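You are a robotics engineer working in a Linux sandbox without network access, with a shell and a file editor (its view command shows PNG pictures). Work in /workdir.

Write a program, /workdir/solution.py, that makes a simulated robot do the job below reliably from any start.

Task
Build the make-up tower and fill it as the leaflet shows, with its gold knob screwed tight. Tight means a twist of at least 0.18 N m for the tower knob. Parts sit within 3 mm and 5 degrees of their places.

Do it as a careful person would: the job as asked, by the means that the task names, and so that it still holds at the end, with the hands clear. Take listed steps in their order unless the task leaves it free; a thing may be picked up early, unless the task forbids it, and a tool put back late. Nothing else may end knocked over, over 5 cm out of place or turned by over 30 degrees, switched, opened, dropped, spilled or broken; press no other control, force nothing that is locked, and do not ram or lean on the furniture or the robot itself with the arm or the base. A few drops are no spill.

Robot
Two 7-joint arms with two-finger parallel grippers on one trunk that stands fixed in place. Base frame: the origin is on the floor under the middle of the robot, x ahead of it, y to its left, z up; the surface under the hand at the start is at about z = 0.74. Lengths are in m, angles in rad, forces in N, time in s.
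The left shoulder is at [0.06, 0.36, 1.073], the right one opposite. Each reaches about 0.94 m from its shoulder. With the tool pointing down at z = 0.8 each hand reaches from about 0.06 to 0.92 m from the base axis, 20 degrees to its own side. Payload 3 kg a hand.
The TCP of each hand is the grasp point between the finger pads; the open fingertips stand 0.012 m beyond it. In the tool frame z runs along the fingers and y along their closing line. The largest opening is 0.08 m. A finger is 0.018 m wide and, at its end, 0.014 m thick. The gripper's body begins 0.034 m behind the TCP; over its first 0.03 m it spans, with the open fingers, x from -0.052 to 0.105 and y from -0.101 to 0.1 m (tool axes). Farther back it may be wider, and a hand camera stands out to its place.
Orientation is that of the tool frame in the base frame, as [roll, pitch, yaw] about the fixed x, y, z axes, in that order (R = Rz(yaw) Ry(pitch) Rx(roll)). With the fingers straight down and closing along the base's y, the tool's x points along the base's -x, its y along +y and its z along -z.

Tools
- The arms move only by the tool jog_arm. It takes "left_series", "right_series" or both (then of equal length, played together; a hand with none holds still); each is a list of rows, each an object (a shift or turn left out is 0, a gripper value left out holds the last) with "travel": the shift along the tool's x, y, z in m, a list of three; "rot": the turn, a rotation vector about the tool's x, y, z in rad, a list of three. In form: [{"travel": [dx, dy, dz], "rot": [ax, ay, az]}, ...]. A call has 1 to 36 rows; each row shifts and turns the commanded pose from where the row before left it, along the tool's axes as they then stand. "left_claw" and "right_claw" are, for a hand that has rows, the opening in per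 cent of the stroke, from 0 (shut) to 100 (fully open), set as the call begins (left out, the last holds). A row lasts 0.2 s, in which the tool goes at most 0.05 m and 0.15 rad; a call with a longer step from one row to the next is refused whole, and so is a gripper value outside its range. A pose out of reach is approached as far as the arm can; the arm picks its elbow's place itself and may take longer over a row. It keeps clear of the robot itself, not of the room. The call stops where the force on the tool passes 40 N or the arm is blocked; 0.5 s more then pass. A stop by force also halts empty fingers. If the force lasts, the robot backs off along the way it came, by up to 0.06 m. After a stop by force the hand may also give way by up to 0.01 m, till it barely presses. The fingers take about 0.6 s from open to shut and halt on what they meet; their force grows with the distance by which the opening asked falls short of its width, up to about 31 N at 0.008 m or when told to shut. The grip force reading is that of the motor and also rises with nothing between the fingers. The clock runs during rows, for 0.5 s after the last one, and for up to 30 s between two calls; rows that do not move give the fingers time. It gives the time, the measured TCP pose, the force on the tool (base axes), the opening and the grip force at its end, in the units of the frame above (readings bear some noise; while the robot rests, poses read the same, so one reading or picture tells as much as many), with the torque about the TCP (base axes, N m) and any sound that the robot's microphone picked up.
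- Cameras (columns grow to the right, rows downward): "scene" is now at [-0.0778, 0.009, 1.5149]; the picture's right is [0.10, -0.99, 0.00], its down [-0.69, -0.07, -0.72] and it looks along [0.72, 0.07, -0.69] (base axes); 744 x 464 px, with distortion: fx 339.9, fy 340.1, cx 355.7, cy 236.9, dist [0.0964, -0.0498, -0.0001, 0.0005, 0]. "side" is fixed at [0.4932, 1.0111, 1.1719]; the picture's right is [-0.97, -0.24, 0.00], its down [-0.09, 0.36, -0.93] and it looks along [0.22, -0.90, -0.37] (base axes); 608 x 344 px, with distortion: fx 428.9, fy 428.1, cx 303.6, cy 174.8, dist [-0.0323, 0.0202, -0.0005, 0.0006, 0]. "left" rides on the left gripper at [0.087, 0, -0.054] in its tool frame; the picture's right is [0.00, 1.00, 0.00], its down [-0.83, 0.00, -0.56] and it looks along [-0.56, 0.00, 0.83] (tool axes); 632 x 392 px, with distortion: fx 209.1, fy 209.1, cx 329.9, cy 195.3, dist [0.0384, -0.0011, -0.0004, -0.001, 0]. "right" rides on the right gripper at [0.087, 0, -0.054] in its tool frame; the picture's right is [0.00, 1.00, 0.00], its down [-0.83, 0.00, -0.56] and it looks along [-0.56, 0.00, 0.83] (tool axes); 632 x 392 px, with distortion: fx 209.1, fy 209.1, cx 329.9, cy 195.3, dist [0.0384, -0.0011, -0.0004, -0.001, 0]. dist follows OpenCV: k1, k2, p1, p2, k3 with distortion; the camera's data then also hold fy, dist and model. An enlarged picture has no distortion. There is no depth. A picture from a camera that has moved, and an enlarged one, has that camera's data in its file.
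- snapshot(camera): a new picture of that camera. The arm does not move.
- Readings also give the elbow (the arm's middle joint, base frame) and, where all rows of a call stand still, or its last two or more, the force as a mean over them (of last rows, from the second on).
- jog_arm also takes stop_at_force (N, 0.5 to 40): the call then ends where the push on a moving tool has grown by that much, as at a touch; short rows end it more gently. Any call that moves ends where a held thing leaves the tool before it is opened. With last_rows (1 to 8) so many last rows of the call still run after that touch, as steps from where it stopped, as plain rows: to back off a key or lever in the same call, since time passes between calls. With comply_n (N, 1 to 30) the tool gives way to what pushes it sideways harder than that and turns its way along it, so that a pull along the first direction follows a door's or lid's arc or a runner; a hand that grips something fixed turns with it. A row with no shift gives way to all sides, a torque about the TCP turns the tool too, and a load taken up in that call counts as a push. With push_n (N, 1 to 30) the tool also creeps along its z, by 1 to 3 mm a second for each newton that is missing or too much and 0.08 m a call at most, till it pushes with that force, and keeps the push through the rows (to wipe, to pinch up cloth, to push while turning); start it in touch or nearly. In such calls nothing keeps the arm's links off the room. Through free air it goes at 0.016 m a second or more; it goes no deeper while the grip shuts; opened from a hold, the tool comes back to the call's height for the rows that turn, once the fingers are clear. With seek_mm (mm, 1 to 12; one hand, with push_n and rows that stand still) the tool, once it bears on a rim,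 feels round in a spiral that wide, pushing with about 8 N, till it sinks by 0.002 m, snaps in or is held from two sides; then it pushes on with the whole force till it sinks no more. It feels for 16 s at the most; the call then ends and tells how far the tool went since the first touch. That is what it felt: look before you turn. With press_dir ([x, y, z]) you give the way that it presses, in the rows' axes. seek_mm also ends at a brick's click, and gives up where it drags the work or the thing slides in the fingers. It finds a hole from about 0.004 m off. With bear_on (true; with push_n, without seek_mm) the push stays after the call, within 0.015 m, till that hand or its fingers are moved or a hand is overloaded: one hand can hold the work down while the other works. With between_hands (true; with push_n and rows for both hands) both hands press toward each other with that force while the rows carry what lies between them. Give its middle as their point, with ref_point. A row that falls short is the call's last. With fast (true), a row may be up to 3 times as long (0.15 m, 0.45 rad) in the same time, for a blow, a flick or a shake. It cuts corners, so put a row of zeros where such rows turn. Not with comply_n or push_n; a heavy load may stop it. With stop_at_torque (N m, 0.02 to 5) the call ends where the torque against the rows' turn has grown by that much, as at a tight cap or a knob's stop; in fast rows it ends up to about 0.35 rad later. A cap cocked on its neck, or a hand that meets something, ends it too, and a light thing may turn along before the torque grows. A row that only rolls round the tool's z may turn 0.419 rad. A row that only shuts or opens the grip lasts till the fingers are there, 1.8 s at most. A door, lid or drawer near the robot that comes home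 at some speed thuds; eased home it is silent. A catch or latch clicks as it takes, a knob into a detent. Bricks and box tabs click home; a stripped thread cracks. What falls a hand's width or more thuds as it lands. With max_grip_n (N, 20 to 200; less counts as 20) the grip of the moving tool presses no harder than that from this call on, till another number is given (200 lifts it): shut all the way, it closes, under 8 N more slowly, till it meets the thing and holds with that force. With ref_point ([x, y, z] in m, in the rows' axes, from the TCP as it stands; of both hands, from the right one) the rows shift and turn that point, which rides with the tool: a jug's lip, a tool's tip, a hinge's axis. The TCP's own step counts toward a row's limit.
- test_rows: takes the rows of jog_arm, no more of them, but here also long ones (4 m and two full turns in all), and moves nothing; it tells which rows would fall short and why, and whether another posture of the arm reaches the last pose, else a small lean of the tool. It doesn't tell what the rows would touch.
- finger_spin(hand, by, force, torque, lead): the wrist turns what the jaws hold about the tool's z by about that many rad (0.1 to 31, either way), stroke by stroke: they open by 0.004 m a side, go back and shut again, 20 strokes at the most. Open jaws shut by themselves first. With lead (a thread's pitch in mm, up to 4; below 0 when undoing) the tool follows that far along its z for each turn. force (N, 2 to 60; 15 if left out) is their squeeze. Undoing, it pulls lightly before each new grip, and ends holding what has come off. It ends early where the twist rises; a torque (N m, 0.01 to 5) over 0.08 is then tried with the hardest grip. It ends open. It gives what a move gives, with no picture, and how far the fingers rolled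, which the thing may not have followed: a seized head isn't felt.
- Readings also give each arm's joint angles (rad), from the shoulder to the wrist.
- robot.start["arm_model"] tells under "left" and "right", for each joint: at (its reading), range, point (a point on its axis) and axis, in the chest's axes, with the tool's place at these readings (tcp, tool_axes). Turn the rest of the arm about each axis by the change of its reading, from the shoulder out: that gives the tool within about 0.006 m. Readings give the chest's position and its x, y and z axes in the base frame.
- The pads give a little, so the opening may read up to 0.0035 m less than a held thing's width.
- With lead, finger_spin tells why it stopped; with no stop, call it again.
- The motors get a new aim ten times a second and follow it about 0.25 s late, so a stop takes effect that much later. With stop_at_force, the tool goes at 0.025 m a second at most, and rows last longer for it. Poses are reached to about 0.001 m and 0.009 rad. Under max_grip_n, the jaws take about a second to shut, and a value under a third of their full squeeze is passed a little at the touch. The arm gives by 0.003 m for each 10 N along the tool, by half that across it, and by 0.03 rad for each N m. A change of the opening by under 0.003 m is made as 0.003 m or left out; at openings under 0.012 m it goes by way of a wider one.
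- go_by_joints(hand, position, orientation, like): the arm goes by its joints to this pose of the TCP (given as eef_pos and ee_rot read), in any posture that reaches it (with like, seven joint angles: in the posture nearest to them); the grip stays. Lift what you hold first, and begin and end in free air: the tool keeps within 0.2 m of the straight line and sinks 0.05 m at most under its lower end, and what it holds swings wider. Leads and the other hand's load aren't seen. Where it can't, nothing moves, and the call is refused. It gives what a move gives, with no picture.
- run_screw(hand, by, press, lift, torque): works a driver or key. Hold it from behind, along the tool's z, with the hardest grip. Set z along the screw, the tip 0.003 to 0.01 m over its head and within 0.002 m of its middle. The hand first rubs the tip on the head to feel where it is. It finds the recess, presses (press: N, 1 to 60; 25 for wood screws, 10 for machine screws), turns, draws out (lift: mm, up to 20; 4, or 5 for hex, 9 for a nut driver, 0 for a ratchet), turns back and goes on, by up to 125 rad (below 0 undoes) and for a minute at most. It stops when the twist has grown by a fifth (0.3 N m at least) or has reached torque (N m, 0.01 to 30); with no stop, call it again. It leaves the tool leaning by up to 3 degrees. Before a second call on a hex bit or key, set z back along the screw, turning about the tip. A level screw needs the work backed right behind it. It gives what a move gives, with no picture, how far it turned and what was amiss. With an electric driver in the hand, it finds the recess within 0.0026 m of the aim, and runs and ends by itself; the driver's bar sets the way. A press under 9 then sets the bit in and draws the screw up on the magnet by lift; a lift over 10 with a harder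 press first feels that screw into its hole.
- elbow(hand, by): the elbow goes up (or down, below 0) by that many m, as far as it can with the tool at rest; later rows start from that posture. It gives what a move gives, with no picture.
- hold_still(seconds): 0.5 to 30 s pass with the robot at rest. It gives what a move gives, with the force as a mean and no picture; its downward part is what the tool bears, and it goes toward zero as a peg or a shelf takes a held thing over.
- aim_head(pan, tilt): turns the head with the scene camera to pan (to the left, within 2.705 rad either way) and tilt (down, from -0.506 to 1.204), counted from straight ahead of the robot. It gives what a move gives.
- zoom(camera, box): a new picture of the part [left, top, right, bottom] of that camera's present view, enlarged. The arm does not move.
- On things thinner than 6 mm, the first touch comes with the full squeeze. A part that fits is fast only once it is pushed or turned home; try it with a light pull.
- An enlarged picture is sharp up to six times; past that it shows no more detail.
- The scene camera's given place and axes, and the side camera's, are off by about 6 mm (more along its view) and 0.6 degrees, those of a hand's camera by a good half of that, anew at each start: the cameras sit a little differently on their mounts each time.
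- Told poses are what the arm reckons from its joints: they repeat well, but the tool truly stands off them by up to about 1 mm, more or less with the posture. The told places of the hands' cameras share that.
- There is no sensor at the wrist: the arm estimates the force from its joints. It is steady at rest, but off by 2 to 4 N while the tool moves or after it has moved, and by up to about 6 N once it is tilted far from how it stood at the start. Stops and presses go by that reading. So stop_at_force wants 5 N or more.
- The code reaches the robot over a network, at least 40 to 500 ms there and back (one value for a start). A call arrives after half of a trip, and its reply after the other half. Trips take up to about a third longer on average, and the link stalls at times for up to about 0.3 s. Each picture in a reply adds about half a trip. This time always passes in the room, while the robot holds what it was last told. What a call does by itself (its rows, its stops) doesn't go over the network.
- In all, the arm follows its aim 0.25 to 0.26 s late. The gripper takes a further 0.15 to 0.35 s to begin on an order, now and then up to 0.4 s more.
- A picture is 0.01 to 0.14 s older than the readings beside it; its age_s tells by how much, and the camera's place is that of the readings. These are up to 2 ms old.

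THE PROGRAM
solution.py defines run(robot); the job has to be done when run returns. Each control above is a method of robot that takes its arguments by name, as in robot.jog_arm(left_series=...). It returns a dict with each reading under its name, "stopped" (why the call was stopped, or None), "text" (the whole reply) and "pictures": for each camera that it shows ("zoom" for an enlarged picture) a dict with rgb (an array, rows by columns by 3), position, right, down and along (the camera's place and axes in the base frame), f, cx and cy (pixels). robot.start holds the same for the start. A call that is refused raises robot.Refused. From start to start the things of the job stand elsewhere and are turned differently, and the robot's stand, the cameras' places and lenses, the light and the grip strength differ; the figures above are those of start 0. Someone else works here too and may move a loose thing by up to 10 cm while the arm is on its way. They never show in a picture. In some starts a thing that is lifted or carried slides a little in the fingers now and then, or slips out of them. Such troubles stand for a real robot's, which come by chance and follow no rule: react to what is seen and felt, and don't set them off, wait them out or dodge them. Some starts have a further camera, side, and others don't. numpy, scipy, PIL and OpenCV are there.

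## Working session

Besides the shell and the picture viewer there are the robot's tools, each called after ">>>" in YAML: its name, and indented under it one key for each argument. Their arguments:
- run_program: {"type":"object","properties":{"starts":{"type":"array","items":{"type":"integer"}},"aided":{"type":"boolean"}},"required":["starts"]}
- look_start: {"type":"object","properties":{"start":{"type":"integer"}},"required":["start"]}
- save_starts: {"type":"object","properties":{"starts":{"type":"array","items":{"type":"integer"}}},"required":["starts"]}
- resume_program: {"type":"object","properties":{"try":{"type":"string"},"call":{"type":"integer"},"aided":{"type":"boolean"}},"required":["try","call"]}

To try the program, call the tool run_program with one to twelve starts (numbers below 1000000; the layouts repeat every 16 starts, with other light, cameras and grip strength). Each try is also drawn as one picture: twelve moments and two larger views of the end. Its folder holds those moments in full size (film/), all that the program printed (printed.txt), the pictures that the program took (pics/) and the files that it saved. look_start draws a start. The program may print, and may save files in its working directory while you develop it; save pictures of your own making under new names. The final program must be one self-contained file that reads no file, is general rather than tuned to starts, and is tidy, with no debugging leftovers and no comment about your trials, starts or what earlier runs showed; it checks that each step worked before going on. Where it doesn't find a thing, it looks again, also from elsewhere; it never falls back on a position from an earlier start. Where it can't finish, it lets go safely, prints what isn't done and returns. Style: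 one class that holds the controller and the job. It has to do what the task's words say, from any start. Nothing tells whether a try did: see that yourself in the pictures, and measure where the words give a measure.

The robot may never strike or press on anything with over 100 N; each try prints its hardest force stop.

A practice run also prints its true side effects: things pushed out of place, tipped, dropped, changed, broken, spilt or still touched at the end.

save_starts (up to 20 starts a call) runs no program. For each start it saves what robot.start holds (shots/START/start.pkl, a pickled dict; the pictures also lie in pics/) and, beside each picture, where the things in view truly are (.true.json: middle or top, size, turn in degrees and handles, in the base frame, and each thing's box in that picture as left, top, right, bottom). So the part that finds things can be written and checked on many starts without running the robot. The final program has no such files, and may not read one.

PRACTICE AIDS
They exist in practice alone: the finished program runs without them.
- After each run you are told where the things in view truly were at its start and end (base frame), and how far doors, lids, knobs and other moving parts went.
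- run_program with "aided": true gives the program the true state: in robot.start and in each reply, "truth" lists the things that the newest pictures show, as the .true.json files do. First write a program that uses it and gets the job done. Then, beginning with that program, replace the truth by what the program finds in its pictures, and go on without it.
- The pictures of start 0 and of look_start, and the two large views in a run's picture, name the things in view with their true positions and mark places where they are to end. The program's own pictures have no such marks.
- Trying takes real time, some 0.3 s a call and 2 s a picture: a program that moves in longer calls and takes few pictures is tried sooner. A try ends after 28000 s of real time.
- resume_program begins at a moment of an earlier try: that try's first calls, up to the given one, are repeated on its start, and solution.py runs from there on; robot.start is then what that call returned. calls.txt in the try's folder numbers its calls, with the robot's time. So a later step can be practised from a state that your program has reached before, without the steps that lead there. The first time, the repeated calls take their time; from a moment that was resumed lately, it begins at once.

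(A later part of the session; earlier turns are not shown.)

>>> run_program:
  starts: [16,17,18,19]
  aided: true

```text
start 16: the program ran to its end; ended at 69 s after 39 calls; force stops 0; side effects: none; picture: runs/007_start16/film.png
truly, at the start (base frame, m): tower base middle [0.778, 0.111, 0.757], turned -89.0 degrees; cream pot middle [0.895, 0.514, 0.76], turned 74.0 degrees; divider middle [0.633, 0.514, 0.771], turned -2.0 degrees; cream pot middle [0.612, 0.227, 0.76], turned -6.0 degrees; divider middle [0.632, 0.479, 0.771], turned -2.0 degrees; cream pot middle [0.606, 0.093, 0.76], turned -17.0 degrees; divider middle [0.631, 0.444, 0.771], turned -2.0 degrees; cream pot middle [0.71, 0.329, 0.76], turned -41.0 degrees; divider middle [0.629, 0.409, 0.771], turned -2.0 degrees; tower column middle [0.656, -0.261, 0.784], turned -144.0 degrees; large tier middle [0.855, 0.354, 0.791], turned -90.0 degrees; small tier middle [0.935, -0.248, 0.755], turned -4.0 degrees; serum bottle middle [0.835, -0.312, 0.767], turned -13.0 degrees; black lipstick middle [0.696, -0.347, 0.774], turned -21.0 degrees; serum bottle middle [0.682, -0.106, 0.767], turned 134.0 degrees; black lipstick middle [0.661, -0.045, 0.774], turned 106.0 degrees
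truly, at the end (base frame, m): tower base middle [0.778, 0.111, 0.757], turned -89.0 degrees; cream pot middle [0.895, 0.514, 0.76], turned 74.0 degrees; divider middle [0.633, 0.514, 0.771], turned -2.0 degrees; cream pot middle [0.612, 0.227, 0.76], turned -6.0 degrees; divider middle [0.632, 0.479, 0.771], turned -2.0 degrees; cream pot middle [0.606, 0.093, 0.76], turned -17.0 degrees; divider middle [0.631, 0.444, 0.771], turned -2.0 degrees; cream pot middle [0.71, 0.329, 0.76], turned -41.0 degrees; divider middle [0.629, 0.409, 0.771], turned -2.0 degrees; tower column middle [0.656, -0.261, 0.784], turned -144.0 degrees; large tier middle [0.855, 0.354, 0.791], turned -90.0 degrees; small tier middle [0.935, -0.248, 0.755], turned -4.0 degrees; serum bottle middle [0.835, -0.312, 0.767], turned -13.0 degrees; black lipstick middle [0.696, -0.347, 0.774], turned -21.0 degrees; serum bottle middle [0.682, -0.106, 0.767], turned 134.0 degrees; black lipstick middle [0.661, -0.045, 0.774], turned 106.0 degrees

start 17: the program ran to its end; ended at 70 s after 39 calls; force stops 0; side effects: none; picture: runs/007_start17/film.png
truly, at the start (base frame, m): tower base middle [0.768, -0.069, 0.757], turned -82.0 degrees; cream pot middle [0.716, 0.444, 0.76], turned 173.0 degrees; divider middle [0.65, 0.369, 0.771], turned 1.0 degrees; cream pot middle [0.597, -0.025, 0.76], turned -159.0 degrees; divider middle [0.651, 0.334, 0.771], turned 1.0 degrees; cream pot middle [0.786, 0.105, 0.76], turned -99.0 degrees; divider middle [0.651, 0.299, 0.771], turned 1.0 degrees; cream pot middle [0.681, 0.144, 0.76], turned -35.0 degrees; divider middle [0.651, 0.264, 0.771], turned 1.0 degrees; tower column middle [0.72, -0.31, 0.784], turned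 -96.0 degrees; large tier middle [0.828, 0.237, 0.791], turned -89.0 degrees; small tier middle [0.698, -0.547, 0.755], turned 108.0 degrees; serum bottle middle [0.652, -0.382, 0.767], turned -75.0 degrees; black lipstick middle [0.612, -0.149, 0.774], turned 37.0 degrees; serum bottle middle [0.706, -0.375, 0.767], turned -108.0 degrees; black lipstick middle [0.807, -0.245, 0.774], turned -179.0 degrees
truly, at the end (base frame, m): tower base middle [0.768, -0.069, 0.757], turned -82.0 degrees; cream pot middle [0.716, 0.444, 0.76], turned 173.0 degrees; divider middle [0.65, 0.369, 0.771], turned 1.0 degrees; cream pot middle [0.597, -0.025, 0.76], turned -159.0 degrees; divider middle [0.651, 0.334, 0.771], turned 1.0 degrees; cream pot middle [0.786, 0.105, 0.76], turned -99.0 degrees; divider middle [0.651, 0.299, 0.771], turned 1.0 degrees; cream pot middle [0.681, 0.144, 0.76], turned -35.0 degrees; divider middle [0.651, 0.264, 0.771], turned 1.0 degrees; tower column middle [0.72, -0.31, 0.784], turned -96.0 degrees; large tier middle [0.828, 0.237, 0.791], turned -89.0 degrees; small tier middle [0.698, -0.547, 0.755], turned 108.0 degrees; serum bottle middle [0.652, -0.382, 0.767], turned -75.0 degrees; black lipstick middle [0.612, -0.149, 0.774], turned 37.0 degrees; serum bottle middle [0.706, -0.375, 0.767], turned -108.0 degrees; black lipstick middle [0.807, -0.245, 0.774], turned -179.0 degrees

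start 18: the program ran to its end; ended at 69 s after 39 calls; force stops 0; side effects: none; picture: runs/007_start18/film.png
truly, at the start (base frame, m): tower base middle [0.76, 0.053, 0.757], turned -78.0 degrees; cream pot middle [0.586, 0.017, 0.76], turned 168.0 degrees; divider middle [0.655, 0.51, 0.771], turned 15.0 degrees; cream pot middle [0.586, 0.16, 0.76], turned -4.0 degrees; divider middle [0.664, 0.476, 0.771], turned 15.0 degrees; cream pot middle [0.652, 0.307, 0.76], turned -98.0 degrees; divider middle [0.673, 0.442, 0.771], turned 15.0 degrees; cream pot middle [0.662, 0.234, 0.76], turned -74.0 degrees; divider middle [0.682, 0.408, 0.771], turned 15.0 degrees; tower column middle [0.783, -0.332, 0.784], turned -59.0 degrees; large tier middle [0.855, 0.305, 0.791], turned -93.0 degrees; small tier middle [0.903, -0.192, 0.755], turned 82.0 degrees; serum bottle middle [0.656, -0.147, 0.767], turned 36.0 degrees; black lipstick middle [0.732, -0.312, 0.774], turned 25.0 degrees; serum bottle middle [0.783, -0.396, 0.767], turned 172.0 degrees; black lipstick middle [0.58, -0.077, 0.774], turned 152.0 degrees
truly, at the end (base frame, m): tower base middle [0.76, 0.053, 0.757], turned -78.0 degrees; cream pot middle [0.586, 0.017, 0.76], turned 168.0 degrees; divider middle [0.655, 0.51, 0.771], turned 15.0 degrees; cream pot middle [0.586, 0.16, 0.76], turned -4.0 degrees; divider middle [0.664, 0.476, 0.771], turned 15.0 degrees; cream pot middle [0.652, 0.307, 0.76], turned -98.0 degrees; divider middle [0.673, 0.442, 0.771], turned 15.0 degrees; cream pot middle [0.662, 0.234, 0.76], turned -74.0 degrees; divider middle [0.682, 0.408, 0.771], turned 15.0 degrees; tower column middle [0.783, -0.332, 0.784], turned -59.0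 degrees; large tier middle [0.855, 0.305, 0.791], turned -93.0 degrees; small tier middle [0.903, -0.192, 0.755], turned 82.0 degrees; serum bottle middle [0.656, -0.147, 0.767], turned 36.0 degrees; black lipstick middle [0.732, -0.312, 0.774], turned 25.0 degrees; serum bottle middle [0.783, -0.396, 0.767], turned 172.0 degrees; black lipstick middle [0.58, -0.077, 0.774], turned 152.0 degrees

start 19: the program ran to its end; ended at 64 s after 39 calls; force stops 0; side effects: none; picture: runs/007_start19/film.png
truly, at the start (base frame, m): tower base middle [0.778, -0.075, 0.757], turned -105.0 degrees; cream pot middle [0.777, 0.319, 0.76], turned -102.0 degrees; divider middle [0.676, 0.34, 0.771], turned 6.0 degrees; cream pot middle [0.6, 0.169, 0.76], turned -113.0 degrees; divider middle [0.68, 0.305, 0.771], turned 6.0 degrees; cream pot middle [0.585, 0.266, 0.76], turned -91.0 degrees; divider middle [0.683, 0.271, 0.771], turned 6.0 degrees; cream pot middle [0.677, 0.11, 0.76], turned -44.0 degrees; divider middle [0.686, 0.236, 0.771], turned 6.0 degrees; tower column middle [0.689, -0.501, 0.784], turned 34.0 degrees; large tier middle [0.846, 0.178, 0.791], turned -88.0 degrees; small tier middle [0.808, -0.331, 0.755], turned -177.0 degrees; serum bottle middle [0.683, -0.325, 0.767], turned 155.0 degrees; black lipstick middle [0.62, -0.409, 0.774], turned 161.0 degrees; serum bottle middle [0.615, -0.358, 0.767], turned -83.0 degrees; black lipstick middle [0.741, -0.426, 0.774], turned 40.0 degrees
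truly, at the end (base frame, m): tower base middle [0.778, -0.075, 0.757], turned -105.0 degrees; cream pot middle [0.777, 0.319, 0.76], turned -102.0 degrees; divider middle [0.676, 0.34, 0.771], turned 6.0 degrees; cream pot middle [0.6, 0.169, 0.76], turned -113.0 degrees; divider middle [0.68, 0.305, 0.771], turned 6.0 degrees; cream pot middle [0.585, 0.266, 0.76], turned -91.0 degrees; divider middle [0.683, 0.271, 0.771], turned 6.0 degrees; cream pot middle [0.677, 0.11, 0.76], turned -44.0 degrees; divider middle [0.686, 0.236, 0.771], turned 6.0 degrees; tower column middle [0.689, -0.501, 0.784], turned 34.0 degrees; large tier middle [0.846, 0.178, 0.791], turned -88.0 degrees; small tier middle [0.808, -0.331, 0.755], turned -177.0 degrees; serum bottle middle [0.683, -0.325, 0.767], turned 155.0 degrees; black lipstick middle [0.62, -0.409, 0.774], turned 161.0 degrees; serum bottle middle [0.615, -0.358, 0.767], turned -83.0 degrees; black lipstick middle [0.741, -0.426, 0.774], turned 40.0 degrees
```

```bash
cd /workdir; ls; ls dev runs; cat dev/explib.py; cat dev/e3.py
```

```text
dev
mont.py
pics
runs
shots
solution.py
start0
dev:
base_fit.pkl
e1.py
e2.py
e3.py
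eng.py
explib.py
g0.py
g1.py
g2.py
g3.py
g4.py
vm.py

runs:
002_start0
003_start0
004_start0
005_start0
006_start15
007_start16
007_start17
007_start18
007_start19
import numpy as np, time, pickle
from scipy.spatial.transform import Rotation as Rot
def pose(r,h):
    return np.array(r[h+'_eef_pos']), Rot.from_euler('xyz', r[h+'_ee_rot']).as_matrix()
D=np.diag([-1.,1,-1])
def ori(yaw,tilt=0.0):
    return Rot.from_euler('z',yaw).as_matrix()@Rot.from_euler('y',-tilt).as_matrix()@D
class X:
    def __init__(s,robot):
        s.robot=robot; s.r=robot.start; s.log=[]; s.n=0
        s.yt={}
        for h in ('left','right'):
            p,R=pose(s.r,h)
            s.yt[h]=(np.arctan2(-R[0,1],R[1,1]),0.0)
    def go(s,h,p1,yaw=None,tilt=None,step=0.04,**kw):
        p,R=pose(s.r,h); p1=np.array(p1,float)
        y0,t0=s.yt[h]
        yaw=y0 if yaw is None else yaw; tilt=t0 if tilt is None else tilt
        n=max(1,int(np.ceil(max(np.linalg.norm(p1-p)/step,np.hypot(yaw-y0,tilt-t0)/0.13))))
        rows=[]
        for i in range(1,n+1):
            Rn=ori(y0+(yaw-y0)*i/n,t0+(tilt-t0)*i/n)
            rows.append(dict(travel=(R.T@(p1-p)/n).tolist(),rot=Rot.from_matrix(R.T@Rn).as_rotvec().tolist())); R=Rn
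        for k in range(0,n,36):
            s.r=s.robot.jog_arm(**{h+'_series':rows[k:k+36]},**kw)
        s.yt[h]=(yaw,tilt)
        pe,Re=pose(s.r,h)
        print('go',h,np.round(p1,4),round(yaw,2),round(tilt,2),'err mm',np.round((pe-p1)*1e3,1),'rot',np.round(Rot.from_matrix(Re@R.T).as_rotvec(),3),'F',s.r[h+'_force'],'q',s.r[h+'_joint angles'],s.r['stopped'] or '')
    def claw(s,h,mm,**kw):
        s.r=s.robot.jog_arm(**{h+'_series':[{}],h+'_claw':mm/0.8},**kw)
        print('claw',h,mm,'gap',s.r[h+'_finger_gap'],'f',s.r[h+'_gripper_force'],s.r['stopped'] or '')
    def still(s,t=0.5):
        s.r=s.robot.hold_still(seconds=t)
    def zoom(s,cam,box,tag):
        r=s.robot.zoom(camera=cam,box=[float(b) for b in box])
        d=dict(r['pictures']['zoom']); d['tag']=tag; d['cam']=cam
        d['r']={k:v for k,v in s.r.items() if k not in('pictures','text')}
        s.log.append(d); return d
    def look(s,h,c,rad,tag,hgt=0.0):
        p,R=pose(s.r,h)
        a=np.linspace(0,6.283,24)
        P=np.array([[c[0]+rad*np.cos(t),c[1]+rad*np.sin(t),c[2]+z] for t in a for z in (0,hgt)])
        q=(P-p)@R-np.array([0.087,0,-0.054])
        C=np.array([[0,1,0],[-0.829,0,-0.559],[-0.559,0,0.829]])
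        q=q@C.T; uv=q[:,:2]/q[:,2:]; r2=(uv**2).sum(1,keepdims=True)
        uv=uv*(1+0.0384*r2)*209.1+[329.9,195.3]
        lo=np.clip(uv.min(0)-8,0,[632,392]); hi=np.clip(uv.max(0)+8,0,[632,392])
        return s.zoom(h,[lo[0],lo[1],hi[0],hi[1]],tag)
    def save(s,name='views.pkl'):
        pickle.dump(s.log,open(name,'wb'))
def run(robot):
    x=X(robot); T={t['name']:t for t in robot.start['truth']}
    x.go('left',[0.48,0.40,1.18],-0.35,0); x.go('right',[0.48,-0.40,1.18],0.35,0); x.still(1)
    for h in('left','right'):
        p,R=pose(x.r,h); C=np.array([[0,1,0],[-0.8268,0,-0.5625],[-0.5625,0,0.8268]])
        for y in(-0.45,0.0,0.45):
            P=np.array([[a,y+b,z] for a in(0.5,1.03) for b in(-0.29,0.29) for z in(0.74,0.80)])
            q=((P-p)@R-[0.0863,0,-0.0527])@C.T; uv=q[:,:2]/q[:,2:]; r2=(uv**2).sum(1,keepdims=True)
            uv=uv*(1+0.0384*r2)*209.1+[329.9,195.3]
            lo=np.clip(uv.min(0),0,[632,392]); hi=np.clip(uv.max(0),0,[632,392])
            x.zoom(h,[*lo,*hi],'survey')
        x.zoom(h,[180,220,480,380],'fing')
    x.zoom('scene',[150,60,600,340],'scene'); x.zoom('scene',[290,85,450,205],'leaflet')
    B=np.array(T['tower base']['centre']); B[2]=0.74
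    for h,s in(('left',1),('right',-1)):
        S=np.array([0.06,0.36*s]); d=B[:2]-S; D=np.linalg.norm(d); az=np.arctan2(d[1],d[0]); d/=D
        for rel,tilt,back,z in((0,0,0.76,0.89),(-1.57*s,0,0.77,0.89),(-3.1*s,-0.35,0.80,0.90),(0,0.3,0.70,0.92)):
            p=S+d*min(D,back)
            x.go(h,[p[0],p[1],z],az+rel,tilt); x.still(1); x.look(h,B,0.112,'base',0.03)
        x.go(h,[0.48,0.40*s,1.18],-0.35*s,0)
    pickle.dump(list(robot.start['truth']),open('truth.pkl','wb'))
    x.save()
```

```bash
cd /workdir; cat dev/eng.py; cat dev/vm.py
```

```text
"""dev engine: parametric edge models fitted to many views (mm units for shapes)"""
import numpy as np, cv2
from types import SimpleNamespace as NS
from scipy.spatial.transform import Rotation as Rot
def rotz(a): 
    c,s=np.cos(a),np.sin(a); return np.array([[c,-s,0],[s,c,0],[0,0,1.]])
def rv(v): return Rot.from_rotvec(v).as_matrix()
def mkview(d):
    return NS(img=cv2.GaussianBlur(d['rgb'].astype(np.float32),(0,0),0.8),rgb=d['rgb'],R=np.array([d['right'],d['down'],d['along']]).T,p=np.array(d['position'],float),f=d['f'],c=np.array([d['cx'],d['cy']])-0.5,cam=d.get('cam'),r=d.get('r'))
def corrected(v,c):
    w=NS(**vars(v)); w.p=v.p+v.R@c[:3]; w.R=v.R@rv(c[3:6]); 
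    if len(c)>6: w.c=v.c+c[6:8]
    return w
def project(v,P):
    q=(P-v.p)@v.R
    return q[...,:2]/q[...,2:]*v.f+v.c
class M:
    def __init__(s): s.P=[];s.T=[];s.tag=[];s.rounds=[];s.blocks=[];s.sil=[]
    def circle(s,r,z,at=(0,0),n=48,tag=''):
        a=np.arange(n)*2*np.pi/n+0.013
        s.P.append(np.c_[at[0]+r*np.cos(a),at[1]+r*np.sin(a),np.full(n,z)]); s.T.append(np.c_[-np.sin(a),np.cos(a),0*a]); s.tag+=[tag]*n
    def line(s,a,b,n=8,tag='',turn=0,trim=0.1):
        a=rotz(turn)@np.array(a,float);b=rotz(turn)@np.array(b,float); t=np.linspace(trim,1-trim,n)[:,None]
        s.P.append(a+(b-a)*t); s.T.append(np.tile((b-a)/np.linalg.norm(b-a),(n,1))); s.tag+=[tag]*n
    def rect(s,x0,x1,hy,z,turn=0,n=(8,8),tag='',trim=(0.1,0.2)):
        s.line((x0,-hy,z),(x1,-hy,z),n[0],tag,turn,trim[0]); s.line((x1,hy,z),(x0,hy,z),n[0],tag,turn,trim[0])
        s.line((x1,-hy,z),(x1,hy,z),n[1],'e'+tag,turn,trim[1]); s.line((x0,hy,z),(x0,-hy,z),n[1],'e'+tag,turn,trim[1])
    def round(s,r,z0,z1,at=(0,0),hole=0,top=None,sil=0,tag=''):
        s.rounds.append((at[0],at[1],z0,z1,r,r if top is None else top,hole))
        if sil: s.sil.append((at,r,z0,z1,sil,tag))
    def block(s,x0,x1,hy,z0,z1,turn=0):
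        s.blocks.append((turn,x0,x1,-hy,hy,z0,z1))
    def samples(s,eye):
        P=list(s.P);T=list(s.T);tag=list(s.tag)
        for at,r,z0,z1,n,tg in s.sil:
            d=eye[:2]-at; D=np.hypot(*d); a0=np.arctan2(d[1],d[0]); da=np.arccos(min(1,r/D))
            for a in(a0-da,a0+da):
                z=z0+(z1-z0)*np.linspace(0.08,0.92,n)
                P.append(np.c_[np.full(n,at[0]+r*np.cos(a)),np.full(n,at[1]+r*np.sin(a)),z]);T.append(np.tile([0,0,1.],(n,1)));tag+=[tg]*n
        return np.vstack(P),np.vstack(T),np.array(tag)
    def hidden(s,P,eye,m=0.12):
        d=eye-P; d=d/np.linalg.norm(d,axis=1,keepdims=True); d=np.where(abs(d)<1e-9,1e-9,d)
        hid=np.zeros(len(P),bool)
        for x,y,z0,z1,r0,r1,h in s.rounds:
            ta,tb=(z0+m-P[:,2])/d[:,2],(z1-m-P[:,2])/d[:,2]
            t0=np.maximum(np.minimum(ta,tb),0);t1=np.maximum(ta,tb)
            o=P[:,:2]-(x,y);k=(r1-r0)/(z1-z0); ra=r0-m+k*(P[:,2]-z0); rb=k*d[:,2]
            A=(d[:,:2]**2).sum(1);B=(o*d[:,:2]).sum(1);C=(o**2).sum(1)
            tm=np.clip(-(B-ra*rb)/(A-rb**2+1e-12),t0,t1)
            f=lambda t:A*t*t+2*B*t+C
            g=lambda t:f(t)-(ra+rb*t)**2
            hid|=(t1>t0)&(np.minimum(np.minimum(g(t0),g(t1)),g(tm))<0)&((h==0)|(np.maximum(f(t0),f(t1))>(h+m)**2))
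        for turn,x0,x1,y0,y1,z0,z1 in s.blocks:
            R=rotz(turn);o=P@R;e=d@R;e=np.where(abs(e)<1e-9,1e-9,e)
            ta=(np.array([x0,y0,z0])+m-o)/e;tb=(np.array([x1,y1,z1])-m-o)/e
            hid|=np.maximum(np.minimum(ta,tb).max(1),0)<np.maximum(ta,tb).min(1)
        return hid
def find_edges(v,uv,n,rng,pol,thr=3.0):
    s=np.arange(-rng-1.5,rng+1.51,0.5)
    t=np.c_[-n[:,1],n[:,0]]
    prof=0
    for k in(-1.5,0,1.5):
        g=(uv+k*t)[:,None]+n[:,None]*s[None,:,None]
        prof=prof+cv2.remap(v.img,g[...,0].astype(np.float32),g[...,1].astype(np.float32),cv2.INTER_CUBIC,borderMode=cv2.BORDER_REPLICATE)/3
    D=prof[:,2:]-prof[:,:-2]; G=np.linalg.norm(D,axis=2)*(D.sum(2)*pol[:,None]>=0); s=s[1:-1]
    pk=(G[:,1:-1]>=G[:,2:])&(G[:,1:-1]>G[:,:-2])&(G[:,1:-1]>thr)
    sc=pk*np.sqrt(G[:,1:-1])*np.exp(-0.5*(s[1:-1]/(0.6*rng))**2)
    j=sc.argmax(1)+1;i=np.arange(len(uv))
    a,b,c=G[i,j-1],G[i,j],G[i,j+1]
    off=s[j]+0.25*(a-c)/np.minimum(a-2*b+c,-1e-6)
    return off,np.where(sc.max(1)>0,b,0)
def fit(predict,x0,sig,views,ranges=(12,8,5,3,2,2),verbose=True,step=None):
    """predict(x,i,vis)->(view,worldP,worldT,visible,tags)"""
    x=np.array(x0,float); sig=np.array(sig,float)
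    for rng in ranges:
        H=np.diag(1/sig**2); g=-(x-x0)/sig**2; info=[]
        for i in range(len(views)):
            v,P,T,vis,tag,dep=predict(x,i,True)
            uv=project(v,P); t=project(v,P+T*1e-4)-uv; ln=np.linalg.norm(t,axis=1); t/=ln[:,None]; n=np.c_[t[:,1],-t[:,0]]
            h,w=v.img.shape[:2]
            ok=vis&(uv[:,0]>4)&(uv[:,0]<w-5)&(uv[:,1]>4)&(uv[:,1]<h-5)&(((P-v.p)@v.R)[:,2]>0.01)
            if ok.sum()<3: info.append(None); continue
            pol=np.array([{'+':1,'-':-1}.get(t[-1],0) for t in tag[ok]]); off,st=find_edges(v,uv[ok],n[ok],rng,pol)
            J=np.zeros((ok.sum(),len(x)))
            for k in dep:
                e=sig[k]*1e-3; y=x.copy(); y[k]+=e
                v2,P2=predict(y,i,False)[:2]
                J[:,k]=((project(v2,P2[ok])-uv[ok])*n[ok]).sum(1)/e
            W=(st>0)*np.minimum(st/15,1)/(1+(off/(0.3*rng))**2)/0.5**2
            H+=J.T@(J*W[:,None]); g+=J.T@(W*off)
            info.append(NS(v=v,uv=uv[ok],n=n[ok],off=off,st=st,tag=tag[ok]))
        x=x+np.linalg.solve(H,g)
    return x,np.sqrt(np.diag(np.linalg.inv(H))),info
def draw(inf,scale=1):
    im=cv2.resize(inf.v.rgb,None,fx=scale,fy=scale,interpolation=cv2.INTER_CUBIC)
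    for u,o,s in zip(inf.uv,inf.off,inf.st):
        col=(0,200,255) if s>0 and abs(o)<1 else (255,0,0)
        cv2.circle(im,tuple(np.round(((u+0.5)*scale-0.5)*16).astype(int)),14,col,-1,cv2.LINE_AA,4)
    return im
def report(info):
    I=[i for i in info if i is not None]
    tag=np.concatenate([i.tag for i in I]);off=np.concatenate([i.off for i in I]);st=np.concatenate([i.st for i in I])
    print('  '.join(f"{t}:n{(tag==t).sum()} in{np.mean((st[tag==t]>0)&(abs(off[tag==t])<1)):.2f} st{np.median(st[tag==t]):.0f} mad{np.median(abs(off[(tag==t)&(st>0)])) if ((tag==t)&(st>0)).any() else -1:.2f};" for t in sorted(set(tag))))
import pickle, sys, numpy as np
from PIL import Image, ImageDraw
def mont(ims,labels,out,cols=2,scale=1.0):
    ims=[Image.fromarray(i) for i in ims]
    w=int(max(i.width for i in ims)*scale);h=int(max(i.height for i in ims)*scale)
    rows=(len(ims)+cols-1)//cols
    W=Image.new('RGB',(w*cols,h*rows))
    for k,im in enumerate(ims):
        im=im.resize((int(im.width*scale),int(im.height*scale)),Image.LANCZOS)
        ImageDraw.Draw(im).text((3,3),str(labels[k]),fill=(255,255,0))
        W.paste(im,((k%cols)*w,(k//cols)*h))
    W.save(out)
if __name__=='__main__':
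    V=pickle.load(open(sys.argv[1],'rb'))
    idx=[int(a) for a in sys.argv[4:]]
    if not idx:
        print([(i,v['tag']) for i,v in enumerate(V)])
    else: mont([V[i]['rgb'] for i in idx],[f"{i} {V[i]['tag']} f{V[i]['f']}" for i in idx],'/tmp/m.png',int(sys.argv[2]),float(sys.argv[3]))
```

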